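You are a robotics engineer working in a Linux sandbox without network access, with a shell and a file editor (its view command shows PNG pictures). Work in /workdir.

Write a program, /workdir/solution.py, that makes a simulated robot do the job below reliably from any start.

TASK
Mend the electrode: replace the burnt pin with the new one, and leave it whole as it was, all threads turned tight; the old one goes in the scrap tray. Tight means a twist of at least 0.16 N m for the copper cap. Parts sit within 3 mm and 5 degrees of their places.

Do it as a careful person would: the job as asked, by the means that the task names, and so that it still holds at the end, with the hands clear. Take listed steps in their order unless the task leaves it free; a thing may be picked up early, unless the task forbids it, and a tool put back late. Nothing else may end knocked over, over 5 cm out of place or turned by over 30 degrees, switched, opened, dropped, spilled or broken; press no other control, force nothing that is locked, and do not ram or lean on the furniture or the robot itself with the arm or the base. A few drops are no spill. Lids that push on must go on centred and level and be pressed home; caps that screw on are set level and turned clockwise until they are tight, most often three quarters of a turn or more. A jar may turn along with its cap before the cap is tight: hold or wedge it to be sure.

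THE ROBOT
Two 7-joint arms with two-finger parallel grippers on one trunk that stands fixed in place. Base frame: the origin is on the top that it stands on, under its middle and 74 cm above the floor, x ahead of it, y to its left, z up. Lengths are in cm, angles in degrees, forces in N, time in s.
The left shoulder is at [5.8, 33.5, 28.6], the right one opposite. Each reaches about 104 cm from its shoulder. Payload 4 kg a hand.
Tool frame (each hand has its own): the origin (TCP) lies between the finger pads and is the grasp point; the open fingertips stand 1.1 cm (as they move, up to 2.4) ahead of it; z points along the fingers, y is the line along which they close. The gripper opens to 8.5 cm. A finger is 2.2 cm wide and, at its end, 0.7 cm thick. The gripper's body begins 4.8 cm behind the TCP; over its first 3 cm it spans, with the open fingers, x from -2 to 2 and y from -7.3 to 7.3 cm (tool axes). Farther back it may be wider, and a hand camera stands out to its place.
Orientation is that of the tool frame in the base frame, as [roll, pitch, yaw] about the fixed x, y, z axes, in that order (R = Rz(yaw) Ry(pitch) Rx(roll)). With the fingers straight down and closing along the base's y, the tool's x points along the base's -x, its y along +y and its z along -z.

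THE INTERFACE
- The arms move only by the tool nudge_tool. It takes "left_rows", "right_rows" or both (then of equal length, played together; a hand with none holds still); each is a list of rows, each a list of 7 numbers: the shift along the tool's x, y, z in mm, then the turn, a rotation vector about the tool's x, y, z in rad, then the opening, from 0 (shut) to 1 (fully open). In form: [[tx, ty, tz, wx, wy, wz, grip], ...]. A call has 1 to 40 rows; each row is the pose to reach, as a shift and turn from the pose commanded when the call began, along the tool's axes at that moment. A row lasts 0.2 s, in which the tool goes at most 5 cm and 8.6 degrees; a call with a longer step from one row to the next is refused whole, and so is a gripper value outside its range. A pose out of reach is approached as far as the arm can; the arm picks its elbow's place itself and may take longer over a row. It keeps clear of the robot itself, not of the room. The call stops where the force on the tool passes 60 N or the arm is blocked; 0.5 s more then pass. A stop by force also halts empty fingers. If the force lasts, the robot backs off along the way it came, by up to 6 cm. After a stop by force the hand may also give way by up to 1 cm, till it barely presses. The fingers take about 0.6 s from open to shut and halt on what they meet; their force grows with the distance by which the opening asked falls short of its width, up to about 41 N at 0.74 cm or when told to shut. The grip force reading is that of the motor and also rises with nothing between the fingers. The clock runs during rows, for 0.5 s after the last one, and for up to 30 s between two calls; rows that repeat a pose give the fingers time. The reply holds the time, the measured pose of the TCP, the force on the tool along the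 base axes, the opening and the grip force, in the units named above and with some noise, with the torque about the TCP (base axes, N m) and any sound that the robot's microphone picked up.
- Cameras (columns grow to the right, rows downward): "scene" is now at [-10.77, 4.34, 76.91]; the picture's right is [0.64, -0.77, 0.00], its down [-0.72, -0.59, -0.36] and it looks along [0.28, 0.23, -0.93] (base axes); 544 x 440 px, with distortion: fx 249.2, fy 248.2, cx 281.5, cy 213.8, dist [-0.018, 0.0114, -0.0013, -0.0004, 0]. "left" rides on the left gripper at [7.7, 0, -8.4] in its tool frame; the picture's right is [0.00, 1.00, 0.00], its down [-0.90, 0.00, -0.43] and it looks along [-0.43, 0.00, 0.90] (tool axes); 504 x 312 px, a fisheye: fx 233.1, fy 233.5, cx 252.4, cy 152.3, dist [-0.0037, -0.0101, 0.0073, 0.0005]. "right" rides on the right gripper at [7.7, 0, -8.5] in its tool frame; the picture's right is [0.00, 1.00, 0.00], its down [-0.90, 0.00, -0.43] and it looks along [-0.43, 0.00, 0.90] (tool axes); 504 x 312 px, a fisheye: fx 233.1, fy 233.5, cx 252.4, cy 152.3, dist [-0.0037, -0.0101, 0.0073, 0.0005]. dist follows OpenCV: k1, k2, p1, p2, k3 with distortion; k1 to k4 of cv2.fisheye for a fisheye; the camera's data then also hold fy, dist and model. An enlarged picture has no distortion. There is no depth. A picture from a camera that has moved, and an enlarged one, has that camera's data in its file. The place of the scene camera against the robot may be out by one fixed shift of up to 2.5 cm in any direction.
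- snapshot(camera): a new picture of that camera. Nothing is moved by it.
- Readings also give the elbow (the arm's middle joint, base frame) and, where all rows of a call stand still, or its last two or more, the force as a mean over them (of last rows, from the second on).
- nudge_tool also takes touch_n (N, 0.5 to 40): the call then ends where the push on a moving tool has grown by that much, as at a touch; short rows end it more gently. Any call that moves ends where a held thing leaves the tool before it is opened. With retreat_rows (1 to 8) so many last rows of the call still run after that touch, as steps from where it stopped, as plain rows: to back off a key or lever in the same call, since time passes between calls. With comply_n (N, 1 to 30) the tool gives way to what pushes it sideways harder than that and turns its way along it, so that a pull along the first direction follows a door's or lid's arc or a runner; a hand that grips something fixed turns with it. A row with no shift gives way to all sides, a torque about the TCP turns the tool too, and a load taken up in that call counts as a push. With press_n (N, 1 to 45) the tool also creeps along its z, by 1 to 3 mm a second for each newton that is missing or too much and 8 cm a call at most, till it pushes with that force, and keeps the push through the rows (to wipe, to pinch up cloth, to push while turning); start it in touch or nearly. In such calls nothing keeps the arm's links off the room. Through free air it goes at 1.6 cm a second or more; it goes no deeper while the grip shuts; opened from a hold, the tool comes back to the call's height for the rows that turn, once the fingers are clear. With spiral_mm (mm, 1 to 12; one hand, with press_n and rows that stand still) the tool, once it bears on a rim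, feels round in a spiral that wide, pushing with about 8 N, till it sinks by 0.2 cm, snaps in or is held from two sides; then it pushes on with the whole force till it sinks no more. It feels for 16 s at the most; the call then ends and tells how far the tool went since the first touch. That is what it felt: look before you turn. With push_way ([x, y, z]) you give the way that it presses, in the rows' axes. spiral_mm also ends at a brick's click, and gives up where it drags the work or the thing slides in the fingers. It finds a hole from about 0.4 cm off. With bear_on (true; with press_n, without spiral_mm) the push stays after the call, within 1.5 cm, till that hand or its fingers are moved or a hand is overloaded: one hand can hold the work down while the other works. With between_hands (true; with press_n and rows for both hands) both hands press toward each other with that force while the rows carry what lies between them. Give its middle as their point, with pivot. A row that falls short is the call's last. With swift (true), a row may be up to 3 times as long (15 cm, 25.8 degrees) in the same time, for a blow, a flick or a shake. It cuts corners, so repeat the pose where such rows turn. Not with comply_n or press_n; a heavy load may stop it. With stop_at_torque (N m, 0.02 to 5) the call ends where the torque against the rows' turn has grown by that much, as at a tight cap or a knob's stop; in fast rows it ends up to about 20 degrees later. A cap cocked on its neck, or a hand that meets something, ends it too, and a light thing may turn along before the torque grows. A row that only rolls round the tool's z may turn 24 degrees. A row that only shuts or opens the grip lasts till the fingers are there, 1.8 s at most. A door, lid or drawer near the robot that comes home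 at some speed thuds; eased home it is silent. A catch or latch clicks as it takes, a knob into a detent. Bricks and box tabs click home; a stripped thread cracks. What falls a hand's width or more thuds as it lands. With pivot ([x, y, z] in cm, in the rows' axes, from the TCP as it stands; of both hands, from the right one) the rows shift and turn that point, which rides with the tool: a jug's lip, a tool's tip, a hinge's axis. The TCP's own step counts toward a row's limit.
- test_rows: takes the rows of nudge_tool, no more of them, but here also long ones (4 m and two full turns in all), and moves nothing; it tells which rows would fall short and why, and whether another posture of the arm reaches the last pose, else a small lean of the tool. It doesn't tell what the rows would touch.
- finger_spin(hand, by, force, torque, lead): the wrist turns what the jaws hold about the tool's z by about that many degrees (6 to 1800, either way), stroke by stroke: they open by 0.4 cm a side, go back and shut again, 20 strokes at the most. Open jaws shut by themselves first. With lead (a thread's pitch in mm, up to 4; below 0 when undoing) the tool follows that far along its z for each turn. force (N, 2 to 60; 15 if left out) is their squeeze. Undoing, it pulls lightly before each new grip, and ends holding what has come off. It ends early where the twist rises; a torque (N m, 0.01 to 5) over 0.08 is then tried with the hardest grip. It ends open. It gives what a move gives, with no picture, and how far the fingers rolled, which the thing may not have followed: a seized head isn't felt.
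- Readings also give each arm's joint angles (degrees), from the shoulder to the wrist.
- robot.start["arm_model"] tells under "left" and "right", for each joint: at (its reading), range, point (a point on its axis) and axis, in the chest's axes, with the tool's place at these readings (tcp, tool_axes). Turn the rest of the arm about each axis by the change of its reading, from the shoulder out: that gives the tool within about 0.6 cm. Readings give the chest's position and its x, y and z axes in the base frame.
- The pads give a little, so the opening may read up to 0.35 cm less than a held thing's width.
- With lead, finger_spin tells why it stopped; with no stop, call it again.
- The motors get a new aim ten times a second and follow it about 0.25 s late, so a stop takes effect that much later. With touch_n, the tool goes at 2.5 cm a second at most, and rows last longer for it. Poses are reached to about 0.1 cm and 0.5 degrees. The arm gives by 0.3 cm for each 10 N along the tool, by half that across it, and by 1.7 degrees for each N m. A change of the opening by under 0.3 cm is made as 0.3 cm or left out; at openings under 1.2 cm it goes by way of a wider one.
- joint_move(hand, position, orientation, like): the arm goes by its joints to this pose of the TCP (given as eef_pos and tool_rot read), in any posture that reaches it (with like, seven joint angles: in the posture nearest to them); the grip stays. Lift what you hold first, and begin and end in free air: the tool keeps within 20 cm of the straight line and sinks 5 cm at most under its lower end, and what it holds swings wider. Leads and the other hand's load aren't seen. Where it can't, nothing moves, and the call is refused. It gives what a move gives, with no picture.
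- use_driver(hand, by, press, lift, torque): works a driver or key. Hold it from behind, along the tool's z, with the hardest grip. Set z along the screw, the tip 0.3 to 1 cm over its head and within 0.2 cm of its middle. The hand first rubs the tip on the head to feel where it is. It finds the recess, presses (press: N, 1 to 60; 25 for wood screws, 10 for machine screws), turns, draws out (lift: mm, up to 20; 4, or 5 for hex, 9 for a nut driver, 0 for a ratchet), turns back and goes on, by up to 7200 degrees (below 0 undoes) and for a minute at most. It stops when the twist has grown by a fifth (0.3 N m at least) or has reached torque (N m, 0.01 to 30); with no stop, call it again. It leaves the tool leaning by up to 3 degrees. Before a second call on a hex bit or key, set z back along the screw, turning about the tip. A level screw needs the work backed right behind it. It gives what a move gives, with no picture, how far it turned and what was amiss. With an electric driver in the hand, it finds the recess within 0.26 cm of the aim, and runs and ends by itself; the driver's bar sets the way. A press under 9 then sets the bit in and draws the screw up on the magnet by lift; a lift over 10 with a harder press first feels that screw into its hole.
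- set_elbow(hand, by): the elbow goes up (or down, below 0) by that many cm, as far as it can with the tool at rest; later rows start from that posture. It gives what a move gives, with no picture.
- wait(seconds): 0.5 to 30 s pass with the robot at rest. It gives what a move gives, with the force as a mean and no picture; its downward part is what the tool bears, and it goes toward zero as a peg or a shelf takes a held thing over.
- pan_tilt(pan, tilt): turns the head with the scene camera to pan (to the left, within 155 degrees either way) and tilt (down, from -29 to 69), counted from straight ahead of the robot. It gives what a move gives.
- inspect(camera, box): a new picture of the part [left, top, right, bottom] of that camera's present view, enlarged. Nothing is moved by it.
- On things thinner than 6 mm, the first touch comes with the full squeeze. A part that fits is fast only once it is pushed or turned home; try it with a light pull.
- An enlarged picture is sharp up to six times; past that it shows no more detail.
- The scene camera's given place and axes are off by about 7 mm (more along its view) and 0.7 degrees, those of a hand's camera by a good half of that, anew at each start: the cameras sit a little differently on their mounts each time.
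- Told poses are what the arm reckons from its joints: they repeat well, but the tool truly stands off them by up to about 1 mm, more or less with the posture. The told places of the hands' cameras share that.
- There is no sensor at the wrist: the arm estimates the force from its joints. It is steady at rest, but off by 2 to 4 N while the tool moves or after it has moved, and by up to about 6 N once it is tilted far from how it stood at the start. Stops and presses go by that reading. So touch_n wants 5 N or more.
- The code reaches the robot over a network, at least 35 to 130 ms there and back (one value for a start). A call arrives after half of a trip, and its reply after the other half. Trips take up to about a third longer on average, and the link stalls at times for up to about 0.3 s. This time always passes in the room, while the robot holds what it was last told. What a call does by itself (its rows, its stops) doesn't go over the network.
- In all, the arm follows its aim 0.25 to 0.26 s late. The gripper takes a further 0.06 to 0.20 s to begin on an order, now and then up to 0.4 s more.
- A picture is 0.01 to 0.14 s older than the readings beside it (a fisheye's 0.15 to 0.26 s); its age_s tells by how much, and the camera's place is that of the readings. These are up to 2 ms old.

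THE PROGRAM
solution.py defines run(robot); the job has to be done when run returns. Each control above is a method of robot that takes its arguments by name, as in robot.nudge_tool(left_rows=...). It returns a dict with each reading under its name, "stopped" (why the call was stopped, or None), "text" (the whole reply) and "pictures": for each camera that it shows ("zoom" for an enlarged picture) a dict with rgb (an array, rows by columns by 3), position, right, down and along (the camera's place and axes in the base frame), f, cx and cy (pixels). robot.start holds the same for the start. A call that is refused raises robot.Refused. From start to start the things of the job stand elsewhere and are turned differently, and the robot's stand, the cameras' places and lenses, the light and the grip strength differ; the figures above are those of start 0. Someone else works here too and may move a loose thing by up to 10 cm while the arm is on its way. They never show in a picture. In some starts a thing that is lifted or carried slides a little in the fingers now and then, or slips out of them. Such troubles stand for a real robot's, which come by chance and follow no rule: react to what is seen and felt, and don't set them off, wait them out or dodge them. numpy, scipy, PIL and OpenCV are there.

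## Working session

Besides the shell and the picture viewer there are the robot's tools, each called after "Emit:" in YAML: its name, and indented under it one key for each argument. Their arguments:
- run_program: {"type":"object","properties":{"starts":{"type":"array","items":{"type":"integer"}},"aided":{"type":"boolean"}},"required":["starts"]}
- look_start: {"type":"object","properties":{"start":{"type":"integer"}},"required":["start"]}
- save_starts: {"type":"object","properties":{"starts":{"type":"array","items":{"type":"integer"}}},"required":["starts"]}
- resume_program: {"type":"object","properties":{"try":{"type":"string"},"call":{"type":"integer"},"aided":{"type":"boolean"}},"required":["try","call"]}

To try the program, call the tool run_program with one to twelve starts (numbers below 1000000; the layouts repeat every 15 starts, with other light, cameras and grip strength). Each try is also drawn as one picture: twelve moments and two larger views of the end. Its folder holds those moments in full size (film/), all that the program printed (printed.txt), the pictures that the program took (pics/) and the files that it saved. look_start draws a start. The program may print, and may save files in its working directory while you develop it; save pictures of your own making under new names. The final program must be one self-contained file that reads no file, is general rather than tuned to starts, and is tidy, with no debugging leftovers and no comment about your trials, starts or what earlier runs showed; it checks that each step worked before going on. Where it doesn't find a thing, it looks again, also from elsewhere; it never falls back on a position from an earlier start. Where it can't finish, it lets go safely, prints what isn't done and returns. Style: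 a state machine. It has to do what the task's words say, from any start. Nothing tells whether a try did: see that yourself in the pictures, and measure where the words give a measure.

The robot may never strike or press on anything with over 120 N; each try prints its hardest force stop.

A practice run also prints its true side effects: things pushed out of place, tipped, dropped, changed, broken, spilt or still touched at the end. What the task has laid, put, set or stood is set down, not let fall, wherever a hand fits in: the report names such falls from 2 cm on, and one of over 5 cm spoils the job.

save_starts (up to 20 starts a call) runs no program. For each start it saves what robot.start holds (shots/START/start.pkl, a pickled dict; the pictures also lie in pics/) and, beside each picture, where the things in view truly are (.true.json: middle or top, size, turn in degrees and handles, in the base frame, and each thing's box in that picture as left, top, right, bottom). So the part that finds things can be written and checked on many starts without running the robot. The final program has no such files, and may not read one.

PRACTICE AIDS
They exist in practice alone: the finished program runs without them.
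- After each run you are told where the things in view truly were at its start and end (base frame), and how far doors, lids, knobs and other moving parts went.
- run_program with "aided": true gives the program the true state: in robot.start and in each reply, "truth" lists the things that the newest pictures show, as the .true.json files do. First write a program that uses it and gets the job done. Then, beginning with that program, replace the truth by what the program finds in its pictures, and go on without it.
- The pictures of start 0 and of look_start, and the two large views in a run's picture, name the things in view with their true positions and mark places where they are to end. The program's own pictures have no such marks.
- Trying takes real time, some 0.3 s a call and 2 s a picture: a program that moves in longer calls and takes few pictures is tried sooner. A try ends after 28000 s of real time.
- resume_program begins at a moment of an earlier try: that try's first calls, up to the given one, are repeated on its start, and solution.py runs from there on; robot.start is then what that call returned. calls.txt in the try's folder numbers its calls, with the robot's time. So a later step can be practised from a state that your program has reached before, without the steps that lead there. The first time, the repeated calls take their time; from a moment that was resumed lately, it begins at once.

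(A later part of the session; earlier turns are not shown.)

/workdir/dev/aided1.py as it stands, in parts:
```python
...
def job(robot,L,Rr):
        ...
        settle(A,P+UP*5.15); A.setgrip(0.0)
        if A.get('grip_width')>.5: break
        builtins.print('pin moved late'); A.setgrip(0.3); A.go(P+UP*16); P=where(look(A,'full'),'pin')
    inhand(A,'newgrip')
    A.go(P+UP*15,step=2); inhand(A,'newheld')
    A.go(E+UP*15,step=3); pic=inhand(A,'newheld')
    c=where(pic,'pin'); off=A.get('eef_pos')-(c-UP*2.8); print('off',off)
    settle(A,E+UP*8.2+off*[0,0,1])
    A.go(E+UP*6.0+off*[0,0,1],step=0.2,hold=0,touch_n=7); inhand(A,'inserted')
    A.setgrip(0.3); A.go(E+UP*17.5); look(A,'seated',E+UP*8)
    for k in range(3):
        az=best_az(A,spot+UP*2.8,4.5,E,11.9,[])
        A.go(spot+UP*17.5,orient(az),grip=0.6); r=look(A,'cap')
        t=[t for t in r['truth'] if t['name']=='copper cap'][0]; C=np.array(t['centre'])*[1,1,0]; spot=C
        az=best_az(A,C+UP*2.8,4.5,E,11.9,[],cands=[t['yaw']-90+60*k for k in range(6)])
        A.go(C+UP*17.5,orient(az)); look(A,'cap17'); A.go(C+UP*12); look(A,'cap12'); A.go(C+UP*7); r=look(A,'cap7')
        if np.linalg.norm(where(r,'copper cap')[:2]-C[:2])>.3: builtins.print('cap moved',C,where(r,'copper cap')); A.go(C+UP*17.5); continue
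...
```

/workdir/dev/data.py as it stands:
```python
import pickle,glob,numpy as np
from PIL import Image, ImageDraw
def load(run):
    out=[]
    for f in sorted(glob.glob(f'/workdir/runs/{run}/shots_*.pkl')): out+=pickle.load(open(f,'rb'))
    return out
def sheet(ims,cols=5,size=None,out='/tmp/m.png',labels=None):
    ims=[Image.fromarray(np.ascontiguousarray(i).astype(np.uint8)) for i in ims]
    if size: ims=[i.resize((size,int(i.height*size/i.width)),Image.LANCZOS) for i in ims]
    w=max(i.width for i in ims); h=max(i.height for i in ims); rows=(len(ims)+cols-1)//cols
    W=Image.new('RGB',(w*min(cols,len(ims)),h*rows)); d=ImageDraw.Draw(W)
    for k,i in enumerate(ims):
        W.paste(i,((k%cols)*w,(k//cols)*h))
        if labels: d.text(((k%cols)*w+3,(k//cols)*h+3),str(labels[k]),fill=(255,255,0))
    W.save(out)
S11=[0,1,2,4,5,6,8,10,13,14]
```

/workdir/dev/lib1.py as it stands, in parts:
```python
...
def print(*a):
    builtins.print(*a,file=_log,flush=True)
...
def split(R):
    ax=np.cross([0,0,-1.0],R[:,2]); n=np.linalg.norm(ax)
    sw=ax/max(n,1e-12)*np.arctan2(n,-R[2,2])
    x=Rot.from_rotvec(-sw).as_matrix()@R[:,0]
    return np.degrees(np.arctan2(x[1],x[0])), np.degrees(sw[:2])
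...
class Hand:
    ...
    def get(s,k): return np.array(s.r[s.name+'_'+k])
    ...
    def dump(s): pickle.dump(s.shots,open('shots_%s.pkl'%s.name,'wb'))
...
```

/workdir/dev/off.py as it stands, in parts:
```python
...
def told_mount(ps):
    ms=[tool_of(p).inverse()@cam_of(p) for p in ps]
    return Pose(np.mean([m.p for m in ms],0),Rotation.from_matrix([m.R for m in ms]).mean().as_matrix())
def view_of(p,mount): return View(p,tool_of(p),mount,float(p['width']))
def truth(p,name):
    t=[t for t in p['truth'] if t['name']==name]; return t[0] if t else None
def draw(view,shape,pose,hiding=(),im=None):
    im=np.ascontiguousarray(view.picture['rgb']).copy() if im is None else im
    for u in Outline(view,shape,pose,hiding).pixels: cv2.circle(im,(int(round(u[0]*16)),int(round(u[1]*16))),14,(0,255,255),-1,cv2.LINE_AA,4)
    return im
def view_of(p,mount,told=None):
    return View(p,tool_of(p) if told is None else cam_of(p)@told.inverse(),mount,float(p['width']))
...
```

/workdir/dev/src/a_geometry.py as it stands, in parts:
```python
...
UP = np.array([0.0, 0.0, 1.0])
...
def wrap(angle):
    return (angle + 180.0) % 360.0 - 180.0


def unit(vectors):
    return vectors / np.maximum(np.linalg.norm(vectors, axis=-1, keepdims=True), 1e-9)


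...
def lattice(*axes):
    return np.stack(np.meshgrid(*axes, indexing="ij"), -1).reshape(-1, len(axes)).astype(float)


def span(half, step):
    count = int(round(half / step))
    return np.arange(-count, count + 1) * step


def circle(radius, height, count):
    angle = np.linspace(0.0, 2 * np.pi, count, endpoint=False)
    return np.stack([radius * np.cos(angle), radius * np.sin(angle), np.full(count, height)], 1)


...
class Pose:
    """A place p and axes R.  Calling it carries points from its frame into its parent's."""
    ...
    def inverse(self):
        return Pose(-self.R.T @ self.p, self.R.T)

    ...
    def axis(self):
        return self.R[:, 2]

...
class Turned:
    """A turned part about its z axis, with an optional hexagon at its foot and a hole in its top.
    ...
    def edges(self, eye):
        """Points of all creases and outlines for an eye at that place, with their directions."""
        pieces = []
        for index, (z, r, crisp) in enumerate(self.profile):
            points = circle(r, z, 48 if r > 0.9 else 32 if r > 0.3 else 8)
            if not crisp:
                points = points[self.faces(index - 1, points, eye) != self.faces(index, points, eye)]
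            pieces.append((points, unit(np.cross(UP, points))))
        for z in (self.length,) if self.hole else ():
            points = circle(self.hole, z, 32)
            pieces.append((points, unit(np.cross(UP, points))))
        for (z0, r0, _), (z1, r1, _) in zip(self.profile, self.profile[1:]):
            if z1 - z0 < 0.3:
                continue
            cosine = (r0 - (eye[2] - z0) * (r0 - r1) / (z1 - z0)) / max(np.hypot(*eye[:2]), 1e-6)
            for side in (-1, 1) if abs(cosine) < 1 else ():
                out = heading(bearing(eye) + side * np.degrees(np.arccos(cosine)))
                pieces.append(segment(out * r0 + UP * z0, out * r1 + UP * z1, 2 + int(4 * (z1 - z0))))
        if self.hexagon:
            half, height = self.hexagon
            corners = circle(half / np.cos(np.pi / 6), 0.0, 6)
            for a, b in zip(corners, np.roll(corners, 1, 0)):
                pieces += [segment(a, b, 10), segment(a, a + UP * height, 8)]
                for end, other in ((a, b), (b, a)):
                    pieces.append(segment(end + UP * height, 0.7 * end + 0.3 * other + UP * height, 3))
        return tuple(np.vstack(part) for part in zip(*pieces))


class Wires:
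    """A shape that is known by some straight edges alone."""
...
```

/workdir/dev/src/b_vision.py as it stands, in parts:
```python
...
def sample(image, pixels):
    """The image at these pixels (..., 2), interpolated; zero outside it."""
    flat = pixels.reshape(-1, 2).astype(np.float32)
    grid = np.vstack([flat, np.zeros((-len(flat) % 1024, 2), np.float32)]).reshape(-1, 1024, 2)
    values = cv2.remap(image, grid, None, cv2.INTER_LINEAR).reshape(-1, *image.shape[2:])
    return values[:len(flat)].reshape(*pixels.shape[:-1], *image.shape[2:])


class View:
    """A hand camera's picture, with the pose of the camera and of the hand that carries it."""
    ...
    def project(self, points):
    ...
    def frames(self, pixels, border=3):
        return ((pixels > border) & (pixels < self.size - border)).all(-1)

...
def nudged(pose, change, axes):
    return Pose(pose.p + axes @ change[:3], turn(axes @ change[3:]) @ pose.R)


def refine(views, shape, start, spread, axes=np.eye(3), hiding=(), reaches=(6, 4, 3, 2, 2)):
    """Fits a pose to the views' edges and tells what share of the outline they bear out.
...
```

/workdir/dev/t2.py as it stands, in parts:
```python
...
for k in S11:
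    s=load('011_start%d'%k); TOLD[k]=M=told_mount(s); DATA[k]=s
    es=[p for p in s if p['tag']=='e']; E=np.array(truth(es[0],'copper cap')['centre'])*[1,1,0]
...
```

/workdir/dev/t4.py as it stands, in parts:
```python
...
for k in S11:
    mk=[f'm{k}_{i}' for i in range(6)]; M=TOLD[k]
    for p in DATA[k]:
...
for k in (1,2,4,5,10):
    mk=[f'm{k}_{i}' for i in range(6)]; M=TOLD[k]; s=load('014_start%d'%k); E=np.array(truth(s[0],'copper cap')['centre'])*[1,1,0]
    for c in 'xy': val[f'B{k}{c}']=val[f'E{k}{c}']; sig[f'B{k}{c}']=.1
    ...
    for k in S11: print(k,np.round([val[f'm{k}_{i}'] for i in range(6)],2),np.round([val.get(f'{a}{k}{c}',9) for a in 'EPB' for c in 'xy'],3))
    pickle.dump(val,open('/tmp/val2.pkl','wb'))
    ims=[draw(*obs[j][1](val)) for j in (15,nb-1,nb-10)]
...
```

View /tmp/m.png

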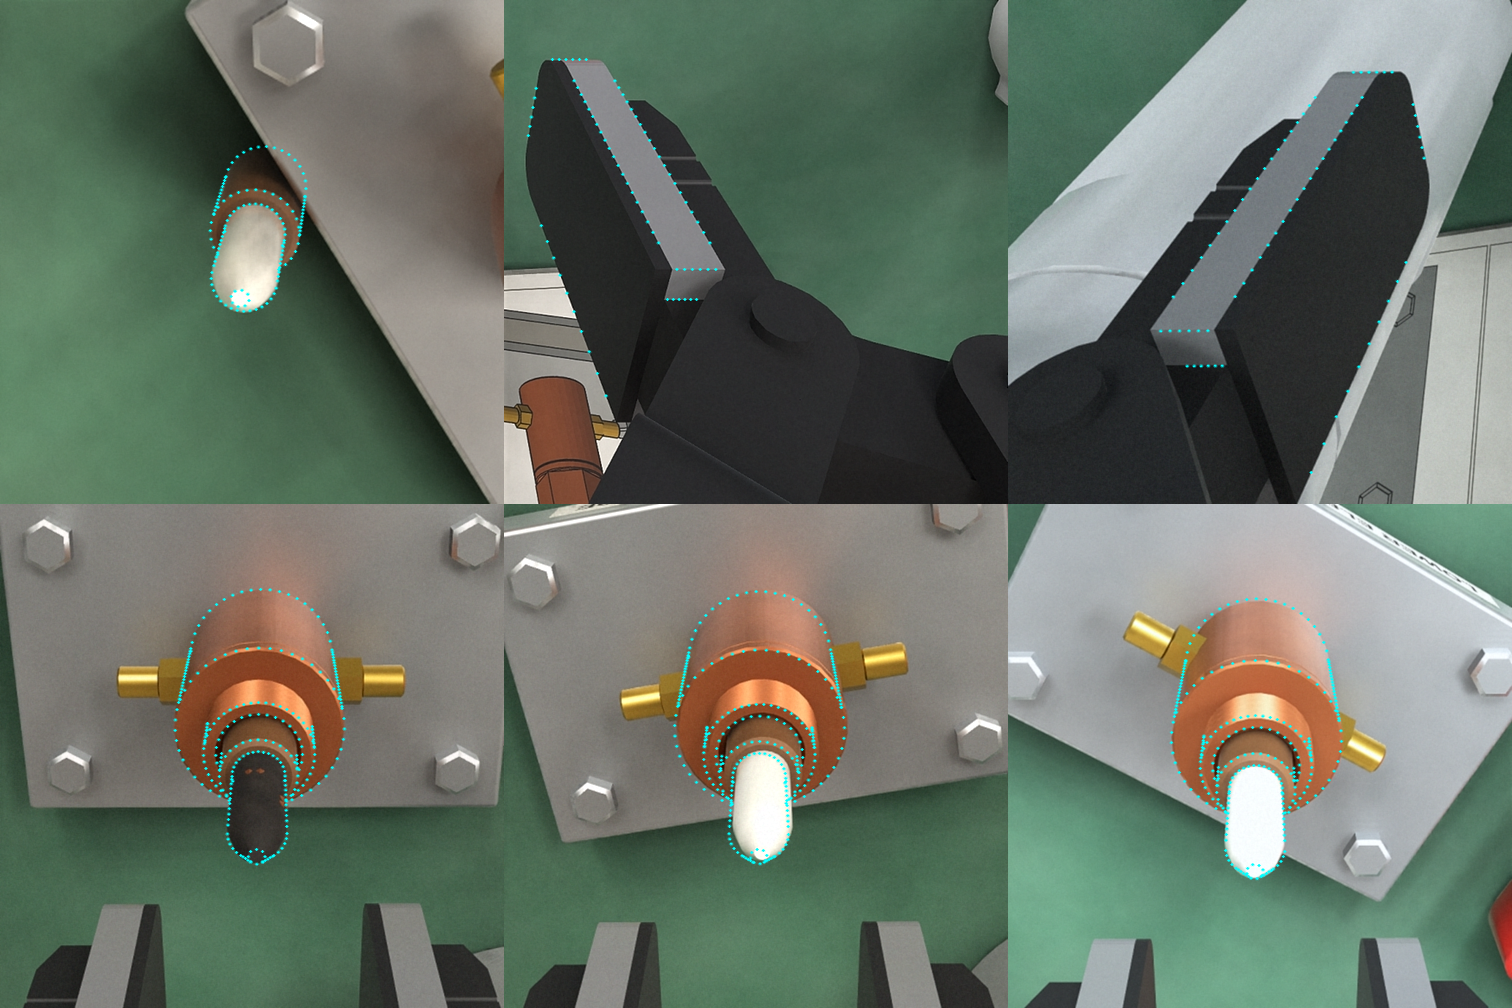

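```bash
cd /workdir/dev; cat >> src/a_geometry.py <<'EOF'


CAP = Turned([(0.0, 1.45, 0), (2.4, 1.48, 0), (2.89, 1.48, 1), (3.5, 1.195, 1)],
             hexagon=(1.5, 2.4), hole=0.523)
PIN = Turned([(0.0, 0.7, 1), (2.62, 0.7, 1), (2.62, 0.475, 1), (4.85, 0.475, 0), (5.6, 0.125, 1)])
BODY = Turned([(2.2, 1.69, 1), (6.7, 1.685, 1), (6.7, 1.04, 0), (7.97, 1.04, 1)], hole=0.81)
OPEN_PADS = Wires([((x0, side * y0, z0), (x1, side * y1, z1), count) for side in (1, -1)
                   for (x0, y0, z0), (x1, y1, z1), count in (
                       ((1.1, 4.403, 0.7), (1.1, 4.403, -2.583), 20),
                       ((1.1, 4.905, 0.7), (1.1, 4.905, -2.583), 20),
                       ((1.1, 4.4, -2.583), (1.1, 4.86, -2.583), 6),
                       ((0.706, 4.4, -2.583), (0.706, 4.75, -2.583), 6),
                       ((0.5, 4.25, 1.161), (-0.5, 4.25, 1.161), 6),
                       ((-1.094, 4.25, 0.5), (-1.094, 4.25, -2.583), 10),
                       ((0.95, 4.3, 1.04), (0.95, 4.85, 1.04), 6))])
EOF
sed -i 's/if z1 - z0 < 0.3:/if z1 - z0 < 0.3 or (self.hexagon and z0 < self.hexagon[1]):/' src/a_geometry.py
cat >> off.py <<'EOF'
def calib(s,M):
    vs=[View(p,Pose(),M,8.5) for p in s if p['tag'] in('fl','fr')]
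    ax=M.R
    shifts=lattice(span(1.0,.06),span(1.0,.06),span(1.5,.15))@ax.T
    Q,q=fit(vs,OPEN_PADS,[Pose()],shifts,[.5,.5,.5,.4,.4,.4],blur=3.0)
    Q,q=refine(vs,OPEN_PADS,Q,[.5,.5,.5,.4,.4,.4])
    return Q.inverse()@M,q
EOF
cat > t5.py <<'EOF'
from off import *
import time
val=pickle.load(open('/tmp/val2.pkl','rb')); MT={}
for k in S11:
    s=load('011_start%d'%k); M=told_mount(s); t=time.time(); m,q=calib(s,M); t=time.time()-t; MT[k]=m
    ref=nudged(M,np.array([val[f'm{k}_{i}'] for i in range(6)]),np.eye(3))
    print(k,'q %.2f t %.1f'%(q,t),(m.p-ref.p).round(2),Rotation.from_matrix(m.R@ref.R.T).as_rotvec(degrees=True).round(2))
    out=[]
    for p in s:
        if p['tag']=='e':
            E=np.array(truth(p,'copper cap')['centre'])*[1,1,0]+[val[f'E{k}x'],val[f'E{k}y'],0]; v=view_of(p,m,M); P=Pose(E+UP*6.7)
            Q,q=fit([v],CAP,[P],lattice(span(.5,.04),span(.5,.04),[0]),[.5,.5,0,0,0,1],hiding=[(PIN,Pose(E+UP*6.3))])
            Q2,q2=refine([v],CAP,Q,[.5,.5,.5,0,0,1],hiding=[(PIN,Pose(E+UP*6.3))])
            out.append('%5.2f %5.2f z%5.2f q%.2f'%(*(v.tool.R.T@(Q.p-P.p))[:2],Q2.p[2]-6.7,q))
    print('   ',' | '.join(out))
pickle.dump({k:(m.p,m.R) for k,m in MT.items()},open('/tmp/mounts.pkl','wb'))
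EOF
python t5.py
```

```text
0 q 0.98 t 0.5 [ 0.   -0.02 -0.02] [ 0.12 -0.04 -0.2 ]
    -0.02 -0.04 z 0.04 q0.82 | -0.01 -0.02 z-0.01 q0.87 | -0.01 -0.02 z 0.03 q0.78 | -0.01 -0.03 z 0.04 q0.88 | -0.05 -0.03 z 0.00 q0.88
1 q 0.98 t 0.3 [0.04 0.   0.02] [ 0.11 -0.28 -0.06]
    -0.09 -0.04 z 0.06 q0.82 | -0.07 -0.03 z 0.06 q0.82 | -0.03 -0.02 z 0.04 q0.79 | -0.04 -0.01 z 0.05 q0.85 | -0.03 -0.04 z 0.03 q0.85
2 q 0.97 t 0.5 [ 0.02 -0.01  0.02] [-0.02 -0.22 -0.05]
    -0.04  0.00 z 0.04 q0.82 | -0.05 -0.01 z 0.03 q0.83 | -0.02  0.01 z 0.01 q0.77 | -0.04 -0.01 z 0.01 q0.90 | -0.03  0.00 z 0.01 q0.85
4 q 0.98 t 0.5 [-0.01 -0.08  0.01] [-0.03  0.11 -0.42]
     0.04  0.01 z 0.02 q0.84 |  0.03 -0.03 z 0.00 q0.83 |  0.03 -0.02 z 0.02 q0.79 |  0.01 -0.03 z 0.01 q0.87 |  0.03 -0.01 z 0.01 q0.84
5 q 0.97 t 0.4 [-0.01 -0.02 -0.01] [-0.05  0.08 -0.06]
     0.02  0.01 z 0.02 q0.79 |  0.03  0.01 z-0.03 q0.79 |  0.01 -0.00 z 0.02 q0.78 |  0.01 -0.00 z 0.01 q0.86 |  0.01  0.02 z-0.00 q0.83
6 q 0.97 t 0.4 [ 0.    0.02 -0.  ] [ 0.12 -0.02  0.06]
    -0.01 -0.04 z 0.04 q0.83 |  0.00 -0.02 z 0.00 q0.85 |  0.00 -0.02 z 0.02 q0.79 | -0.02 -0.02 z 0.05 q0.90 |  0.01 -0.02 z 0.01 q0.89
8 q 0.95 t 0.3 [-0.02 -0.04 -0.01] [ 0.    0.1  -0.21]
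     0.02 -0.00 z 0.02 q0.81 |  0.03 -0.02 z-0.01 q0.85 |  0.02 -0.02 z 0.03 q0.78 | -0.01 -0.02 z 0.03 q0.89 |  0.02 -0.01 z 0.03 q0.88
10 q 0.97 t 0.4 [-0.03 -0.02 -0.02] [-0.09  0.24 -0.06]
     0.06  0.01 z 0.00 q0.81 |  0.03  0.01 z-0.00 q0.78 |  0.04  0.01 z 0.01 q0.75 |  0.07  0.05 z-0.00 q0.90 |  0.04  0.01 z-0.01 q0.86
13 q 0.99 t 0.3 [-0.01 -0.   -0.  ] [-0.01  0.04  0.  ]
     0.03 -0.00 z-0.03 q0.84 |  0.01  0.01 z-0.06 q0.81 | -0.00 -0.00 z-0.02 q0.83 |  0.00  0.01 z-0.03 q0.86 |  0.01 -0.01 z-0.04 q0.85
14 q 0.99 t 0.4 [-0.02  0.02 -0.01] [0.06 0.1  0.06]
     0.02 -0.03 z-0.01 q0.83 |  0.05  0.00 z-0.07 q0.85 |  0.03  0.03 z-0.07 q0.84 |  0.03 -0.01 z-0.07 q0.90 |  0.01 -0.00 z-0.03 q0.83
```

```bash
cd /workdir/dev; cat > t6.py <<'EOF'
from off import *
MT={k:Pose(*v) for k,v in pickle.load(open('/tmp/mounts.pkl','rb')).items()}
C={}
def add(n,v,pts):
    u=v.project(pts); u=u[v.frames(u)&(u[:,1]<175)]
    if len(u): C.setdefault(n,[]).append(cv2.cvtColor((sample(v.rgb,u)/255)[None],cv2.COLOR_RGB2HSV)[0])
for run in ['011_start%d'%k for k in S11]+['014_start%d'%k for k in (1,2,4,5,10)]:
    k=int(run.split('start')[1]); s=load(run); M=told_mount(s)
    for p in s:
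        if p.get('model')!='fisheye': continue
        v=view_of(p,MT[k],M)
        for t in p['truth']:
            c=np.array(t.get('centre',[0,0,0]))
            if t['name']=='copper cap': add('cap',v,c+np.vstack([circle(.9,z,8) for z in(-1,0,1.7)]))
            if t['name']=='scrap tray': add('tray',v,c+lattice([-4,0,4],[-5,-2,2,5],[0])); add('green',v,c*[1,1,0]+lattice([7,8],[-5,-2,2,5],[0]))
            if t['name']=='pin' and t['tilt']<3 and c[2]<3:
                e=unit((v.camera.p-c)*[1,1,0]); add('collar',v,c+e*.55+UP*np.array([[-2.3],[-1.5],[-.7]])); add('shaft',v,c+UP*np.array([[1],[1.5],[2]]))
            if t['name']=='burnt pin' and c[2]>9: add('burnt',v,c+UP*np.array([[2],[2.3]])); add('plate',v,c*[1,1,0]+lattice([-3,3],[-3,3],[2.2])); add('brass',v,c*[1,1,0]+lattice([0],[-3.2,-2.4,2.4,3.2],[4.3]))
            if t['name']=='pin stand': add('stand',v,c+lattice([-1.8,1.8],[-4,0,4],[.8]))
for n,a in C.items():
    a=np.vstack(a); a[:,0]=wrap(a[:,0]); P=np.percentile(a,[3,15,50,85,97],axis=0).T
    print('%7s'%n,len(a),'H',P[0].round(0),'S',P[1].round(2),'V',P[2].round(2))
EOF
python t6.py
```

```text
 collar 257 H [20. 25. 29. 35. 47.] S [0.08 0.29 0.45 0.54 0.59] V [0.14 0.19 0.32 0.47 0.61]
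    cap 2264 H [17. 19. 20. 23. 29.] S [0.31 0.6  0.67 0.71 0.75] V [0.18 0.37 0.5  0.67 0.95]
  burnt 58 H [11. 16. 26. 36. 65.] S [0.03 0.08 0.18 0.24 0.29] V [0.13 0.19 0.22 0.27 0.29]
  plate 319 H [-162. -113.   22.   40.   72.] S [0.01 0.02 0.07 0.15 0.68] V [0.39 0.43 0.54 0.83 1.  ]
  brass 304 H [20. 24. 39. 43. 50.] S [0.07 0.2  0.51 0.67 0.73] V [0.34 0.41 0.5  0.71 0.92]
   tray 934 H [-0.  1.  2.  3.  5.] S [0.47 0.61 0.74 0.82 0.93] V [0.18 0.28 0.67 0.87 0.97]
  green 625 H [ 65. 123. 138. 147. 149.] S [0.25 0.26 0.27 0.3  0.34] V [0.41 0.45 0.49 0.56 0.65]
  stand 472 H [-166. -156. -136.   81.  153.] S [0.01 0.02 0.05 0.11 0.12] V [0.44 0.47 0.54 0.67 0.74]
  shaft 214 H [-167.   34.   49.  109.  168.] S [0.01 0.02 0.05 0.11 0.16] V [0.59 0.71 0.87 0.98 1.  ]
```

```bash
cd /workdir; cat runs/014_start*/log.txt runs/013_start0/log.txt runs/012_start0/log.txt | grep '>>' | sed 's/[0-9.-]\+/N/g' | sort | uniq -c | sort -rn | cut -c1-420 | head -20; grep -B3 -A3 'left the tool' runs/014_start12/log.txt | cut -c1-200; sed -n '/capon/,$p' runs/014_start3/log.txt | sed 's/ q \[.*//' | cut -c1-150 | tail -22; head -c 900 runs/014_start3/calls.txt
```

```text
     29    >> stopped in row N (right hand): the force on the tool changed by as much as was asked; the commanded pose now lies on the row's line, as far along as the tool got
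      9    >> stopped in row N (right hand): the torque grew by the amount asked; the commanded pose is now the measured one
      5    >> stops so far: N, the hardest at N N
      4    >> right hand out of reach, approached as far as the arm can: row N (row N: the arm would meet the other arm; short by N cm and N degrees)
      3    >> stopped in row N (right hand): the held thing left the tool; the commanded pose is now the measured one
      2    >> stops so far: N, the hardest at N N | stopped in row N (right hand): the held thing left the tool; the commanded pose is now the measured one
      2    >> stops so far: N, the hardest at N N | stopped in row N (right hand): the force on the tool passed its limit at N N (the readings are from after the stop); the commanded pose is now the measured one
      2    >> stops so far: N, the hardest at N N | stopped in row N (right hand): the arm was blocked (hand on something outside); the commanded pose is now the measured one
      1    >> stops so far: N, the hardest at N N | stopped in row N (right hand): the torque grew by the amount asked; the commanded pose is now the measured one
      1    >> stops so far: N, the hardest at N N | stopped in row N (right hand): the force on the tool changed by as much as was asked; the commanded pose now lies on the row's line, as far along as the tool got
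pg t 84.1 p [14.57, 18.02, 10.21] rot [-179.8, 0.1, 119.7] F [0.2, 0.1, -2.5] T [-0.16, 0.02, -0.04] w 3.0 gf 37.6 q [55.1, 49.3, -45.7, 87.0, 38.5, 60.5, 9.4]
pull 8 -5.1 0.36
go t 86.5 p [14.52, 18.09, 16.68] rot [-179.9, 0.1, 119.7] F [1.0, -2.4, -1.9] T [0.23, 0.19, 0.02] w 0.0 gf 30.7 q [54.2, 44.5, -48.3, 82.4, 34.2, 68.5, 12.8]
   >> stopped in row 10 (right hand): the held thing left the tool; the commanded pose is now the measured one
LOOK LOST tcp [14.52 18.09 16.68]
       pin [23.1, 13.6, 2.8] yaw 136.0 tilt 0 [0.0, 5.6]
       copper cap [14.7, 17.9, 9.6] yaw 93.0 tilt 4 [7.7, 11.5]
       copper cap [14.5, 8.0, 8.8] yaw -150.0 tilt 0 [7.1, 10.6]
       burnt pin [16.0, -8.1, 1.1] yaw -92.0 tilt 90 [0.4, 1.9]
pg t 176.7 p [14.52, 8.03, 9.88] rot [179.7, -0.1, 119.9] F [2.3, 1.7, 1.4] T [0.04, -0.2, 0.15] w 3.0 gf 39.1
pg t 178.9 p [14.5, 8.08, 9.84] rot [-179.9, 0.1, -0.1] F [1.0, 1.9, 1.8] T [-0.01, -0.04, 0.15] w 3.0 gf 38.7
pg t 182.6 p [14.53, 8.01, 9.8] rot [179.7, -0.1, 119.7] F [1.4, 0.3, 1.6] T [0.15, -0.34, 0.12] w 3.0 gf 38.6
pg t 184.7 p [14.45, 8.07, 9.73] rot [-179.8, 0.0, -0.3] F [2.4, 2.5, 0.4] T [-0.18, 0.08, 0.02] w 3.0 gf 38.8
pg t 188.7 p [14.54, 8.01, 9.76] rot [179.8, -0.1, 119.6] F [2.3, 1.2, 0.9] T [-0.1, 0.06, 0.1] w 3.0 gf 38.8
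pg t 190.8 p [14.47, 8.09, 9.69] rot [-179.8, 0.1, -0.2] F [1.4, 2.9, 4.7] T [-0.24, 0.05, 0.03] w 3.0 gf 38.5
pg t 195.2 p [14.56, 7.99, 9.7] rot [179.6, -0.1, 120.0] F [2.1, 1.9, 1.4] T [-0.12, -0.17, -0.08] w 3.0 gf 38.4
pg t 198.3 p [14.42, 8.04, 9.66] rot [-179.9, -0.1, 18.3] F [1.6, 1.2, 1.7] T [-0.12, -0.2, 0.15] w 3.0 gf 38.5
   >> stopped in row 7 (right hand): the torque grew by the amount asked; the commanded pose is now the measured one
LOOK screw tcp [14.42  8.04  9.66]
       pin [14.5, 8.0, 9.1] yaw 145.0 tilt 0 [6.3, 11.9]
       copper cap [14.5, 8.0, 8.6] yaw 108.0 tilt 0 [6.9, 10.4]
       burnt pin [16.0, -8.1, 1.1] yaw -92.0 tilt 90 [0.4, 1.9]
go t 199.8 p [14.42, 8.04, 9.66] rot [-179.9, -0.1, 18.3] F [1.1, 0.7, 1.2] T [-0.13, -0.17, 0.15] w 3.0 gf 39.2
go t 200.8 p [14.42, 8.04, 9.66] rot [-179.9, -0.1, 18.3] F [0.8, 0.5, 1.0] T [-0.09, -0.17, 0.18] w 5.15 gf 0.1
go t 202.2 p [14.55, 8.01, 19.99] rot [-179.8, -0.1, 18.3] F [1.6, 0.4, 0.5] T [-0.05, 0.0, 0.13] w 5.15 gf 0.2
LOOK end tcp [14.55  8.01 19.99]
       pin [14.5, 8.0, 9.1] yaw 145.0 tilt 0 [6.3, 11.9]
       copper cap [14.5, 8.0, 8.6] yaw 108.0 tilt 0 [6.9, 10.4]
       burnt pin [16.0, -8.1, 1.1] yaw -92.0 tilt 90 [0.4, 1.9]
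1 8.4 s joint_move
2 18.5 s joint_move
3 20.3 s nudge_tool
4 20.4 s inspect
5 22.6 s nudge_tool
6 23.8 s nudge_tool
7 25.4 s nudge_tool
8 28.2 s nudge_tool
9 31.1 s nudge_tool
10 32.7 s nudge_tool
11 35.2 s nudge_tool
12 37.7 s nudge_tool
13 39.3 s nudge_tool
14 41.9 s nudge_tool
15 44.4 s nudge_tool
16 45.8 s nudge_tool
17 48.3 s nudge_tool
18 51.1 s nudge_tool
19 52.7 s nudge_tool
20 55.3 s nudge_tool
21 57.9 s nudge_tool
22 59.5 s nudge_tool
23 62.0 s nudge_tool
24 64.5 s nudge_tool
25 66.1 s nudge_tool
26 68.7 s nudge_tool
27 71.2 s nudge_tool
28 72.6 s nudge_tool
29 75.1 s nudge_tool
30 77.8 s nudge_tool
31 79.4 s nudge_tool
32 81.9 s nudge_tool
33 84.9 s nudge_tool
34 85.0 s inspect
35 88.0 s nudge_tool
36 88.1 s inspect
37 90.1 s nudge_tool
38 90.2 s inspect
39 93.0 s nudge_tool
40 94.0 s nudge_tool
41 95.6 s nudge_tool
42 95.7 s inspect
43 97.3 s nudge_tool
44 97.4 s inspect
45 9
```

```bash
cd /workdir/dev; cat > t7.py <<'EOF'
from off import *
MT={k:Pose(*v) for k,v in pickle.load(open('/tmp/mounts.pkl','rb')).items()}
val=pickle.load(open('/tmp/val2.pkl','rb')); ims=[]
for k in (1,2,4,5,10):
    s=load('014_start%d'%k); M=told_mount(s); out=[]
    for p in s:
        if p['tag'] in('capheld','capgrip','newgrip','newheld','oldgrip','oldheld','inserted','capon'):
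            name,sh,d={'cap':('copper cap',CAP,2.75),'new':('pin',PIN,5.15),'old':('burnt pin',PIN,5.15),'ins':('pin',PIN,5.15)}[p['tag'][:3]]
            v=view_of(p,MT[k],M); P=v.tool@Pose([0,0,d],np.diag([1,-1,-1.]))
            Q,q=fit([v],sh,[P],lattice(span(.3,.05),[0],np.arange(-.5,1.5,.05))@v.tool.R.T,[.2,.05,.3,.5,2,1],v.tool.R)
            H=v.tool.inverse()@Q; t=truth(p,name); tz=(v.tool.inverse()(t['centre'])[2]+sh.length/2) if t else 0
            out.append('%s x%.2f y%.2f z%.2f(%.2f) p%.1f q%.2f'%(p['tag'][:4],*H.p,tz,np.degrees(H.axis[0]),q))
            if k==2 and name!='copper cap' and len(ims)<6 and p['tag']!='oldgrip': ims.append(draw(v,sh,Q))
    print(k,'\n  '.join(' | '.join(out[i:i+3]) for i in range(0,len(out),3)))
sheet(ims,cols=3)
p=[p for p in load('011_start1') if p['tag']=='e'][0]; M=told_mount(load('011_start1')); v=view_of(p,MT[1],M)
for uv,z in (((1089-1008,112),2.2),((1440-1008,110),2.2),((1109-1008,323),2.2),((1424-1008,322),2.2),((1170-1008,237),4.3),((1124-1008,146),2.6)):
    d=v.camera.R@[(uv[0]-p['cx'])/p['f'],(uv[1]-p['cy'])/p['f'],1]; print((v.camera.p+d*(z-v.camera.p[2])/d[2]-[14.64,8,0]).round(2))
EOF
python t7.py
```

```text
1 caph x0.06 y0.00 z2.64(2.58) p0.1 q0.83 | caph x0.06 y0.00 z2.64(2.61) p0.0 q0.85 | caph x0.06 y0.01 z2.64(2.66) p-0.0 q0.82
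  oldg x-0.32 y0.00 z5.75(5.16) p-1.0 q0.47 | oldh x-0.25 y-0.00 z5.82(5.12) p-1.4 q0.52 | oldh x0.06 y0.02 z5.19(5.16) p0.5 q0.46
  oldh x-0.08 y0.02 z5.48(5.19) p-0.4 q0.51 | newg x-0.02 y0.01 z5.34(5.18) p-0.2 q0.66 | newh x0.01 y0.01 z5.30(5.19) p-0.2 q0.74
  newh x0.04 y0.01 z5.24(5.22) p-0.0 q0.76 | inse x-0.43 y0.01 z5.99(5.17) p-0.3 q0.56 | capg x0.02 y0.00 z2.71(2.68) p0.0 q0.78
  caph x0.01 y0.00 z2.72(2.78) p0.0 q0.81 | caph x0.01 y0.00 z2.72(2.69) p0.1 q0.83 | capo x0.02 y0.00 z2.71(2.74) p0.1 q0.81
2 caph x-0.07 y-0.00 z2.81(2.73) p-0.4 q0.82 | caph x-0.07 y0.00 z2.97(2.95) p-0.4 q0.80 | caph x-0.05 y-0.00 z3.43(3.39) p-0.3 q0.79
  oldg x0.28 y0.06 z4.86(5.08) p-0.7 q0.37 | oldh x-0.08 y0.01 z5.15(5.06) p0.9 q0.48 | oldh x-0.02 y0.00 z5.02(5.11) p1.5 q0.52
  oldh x-0.23 y-0.00 z5.49(5.13) p-0.6 q0.45 | newg x-0.09 y-0.01 z5.09(5.14) p1.2 q0.61 | newh x-0.12 y-0.02 z5.14(5.19) p1.0 q0.60
  newh x-0.11 y-0.01 z5.12(5.13) p1.1 q0.61 | inse x0.17 y0.03 z6.46(5.13) p-1.0 q0.38 | capg x-0.08 y0.00 z2.85(2.78) p-0.0 q0.77
  caph x-0.07 y0.00 z2.85(2.77) p-0.1 q0.79 | caph x-0.08 y0.00 z2.85(2.80) p0.0 q0.82 | capo x-0.07 y0.00 z2.85(2.85) p0.1 q0.71
4 caph x-0.08 y-0.00 z2.78(2.75) p0.1 q0.86 | caph x-0.08 y-0.00 z2.78(2.79) p0.0 q0.83 | caph x-0.07 y-0.00 z2.77(2.73) p-0.0 q0.76
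  oldg x-0.21 y-0.02 z5.42(5.17) p-0.2 q0.49 | oldh x-0.15 y-0.02 z5.31(5.15) p0.3 q0.72 | oldh x-0.31 y-0.03 z5.62(5.20) p-0.9 q0.59
  oldh x-0.14 y-0.03 z5.26(5.11) p0.5 q0.47 | newg x-0.05 y-0.01 z5.10(5.18) p1.0 q0.75 | newh x-0.05 y-0.01 z5.10(5.13) p1.0 q0.75
  newh x-0.12 y-0.01 z5.26(5.17) p0.4 q0.74 | inse x-0.06 y-0.01 z5.11(5.18) p1.1 q0.53 | capg x-0.01 y-0.01 z2.80(2.72) p0.0 q0.81
  caph x-0.02 y-0.01 z2.80(2.76) p0.0 q0.82 | caph x-0.02 y-0.00 z2.80(2.73) p0.1 q0.88 | capo x-0.02 y-0.00 z2.80(2.81) p0.1 q0.81
5 caph x-0.10 y-0.00 z2.90(2.82) p0.1 q0.77 | caph x-0.10 y-0.00 z2.89(2.91) p0.1 q0.77 | caph x-0.09 y-0.00 z2.90(2.80) p0.0 q0.78
  oldg x0.38 y-0.00 z6.24(5.17) p-0.2 q0.28 | oldh x-0.17 y-0.02 z5.46(5.15) p-0.7 q0.47 | oldh x-0.21 y-0.02 z5.54(5.15) p-1.2 q0.47
  oldh x-0.07 y-0.03 z5.25(5.13) p0.4 q0.46 | newg x-0.21 y-0.01 z5.59(5.16) p-1.6 q0.45 | newh x-0.12 y-0.02 z5.36(5.19) p-0.2 q0.54
  newh x-0.11 y-0.02 z5.34(5.18) p-0.2 q0.56 | inse x-0.29 y0.00 z6.04(5.13) p-0.0 q0.35 | capg x0.01 y0.00 z2.76(2.67) p-0.2 q0.80
  caph x0.00 y-0.00 z2.75(2.65) p-0.1 q0.78 | caph x0.00 y-0.00 z2.75(2.73) p-0.1 q0.78 | capo x0.01 y0.00 z2.76(2.75) p-0.0 q0.70
10 caph x-0.02 y-0.00 z3.12(3.04) p0.2 q0.79 | caph x-0.02 y-0.00 z3.12(3.08) p0.2 q0.78 | caph x-0.01 y-0.00 z3.12(3.05) p0.1 q0.78
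  oldg x-0.23 y0.04 z5.48(5.20) p-0.5 q0.39 | oldh x-0.10 y-0.01 z5.21(5.21) p0.6 q0.51 | oldh x-0.04 y-0.01 z5.08(5.13) p1.3 q0.49
  oldh x-0.20 y-0.01 z5.39(5.16) p-0.1 q0.51 | newg x-0.07 y-0.01 z5.23(5.16) p0.5 q0.70 | newh x-0.08 y-0.02 z5.24(5.16) p0.4 q0.79
  newh x-0.08 y-0.01 z5.26(5.12) p0.2 q0.73 | inse x-0.10 y-0.00 z5.30(5.10) p0.1 q0.69 | capg x-0.15 y-0.00 z2.72(2.63) p0.1 q0.75
  caph x-0.15 y-0.00 z2.71(2.70) p0.2 q0.77 | caph x-0.15 y-0.00 z2.72(2.67) p0.2 q0.80 | capo x-0.14 y-0.00 z2.71(2.67) p0.2 q0.71
[3.78 5.87 2.2 ]
[ 3.74 -5.89  2.2 ]
[-3.94  5.94  2.2 ]
[-3.99 -5.98  2.2 ]
[0.07 3.14 4.3 ]
[2.72 4.72 2.6 ]
```

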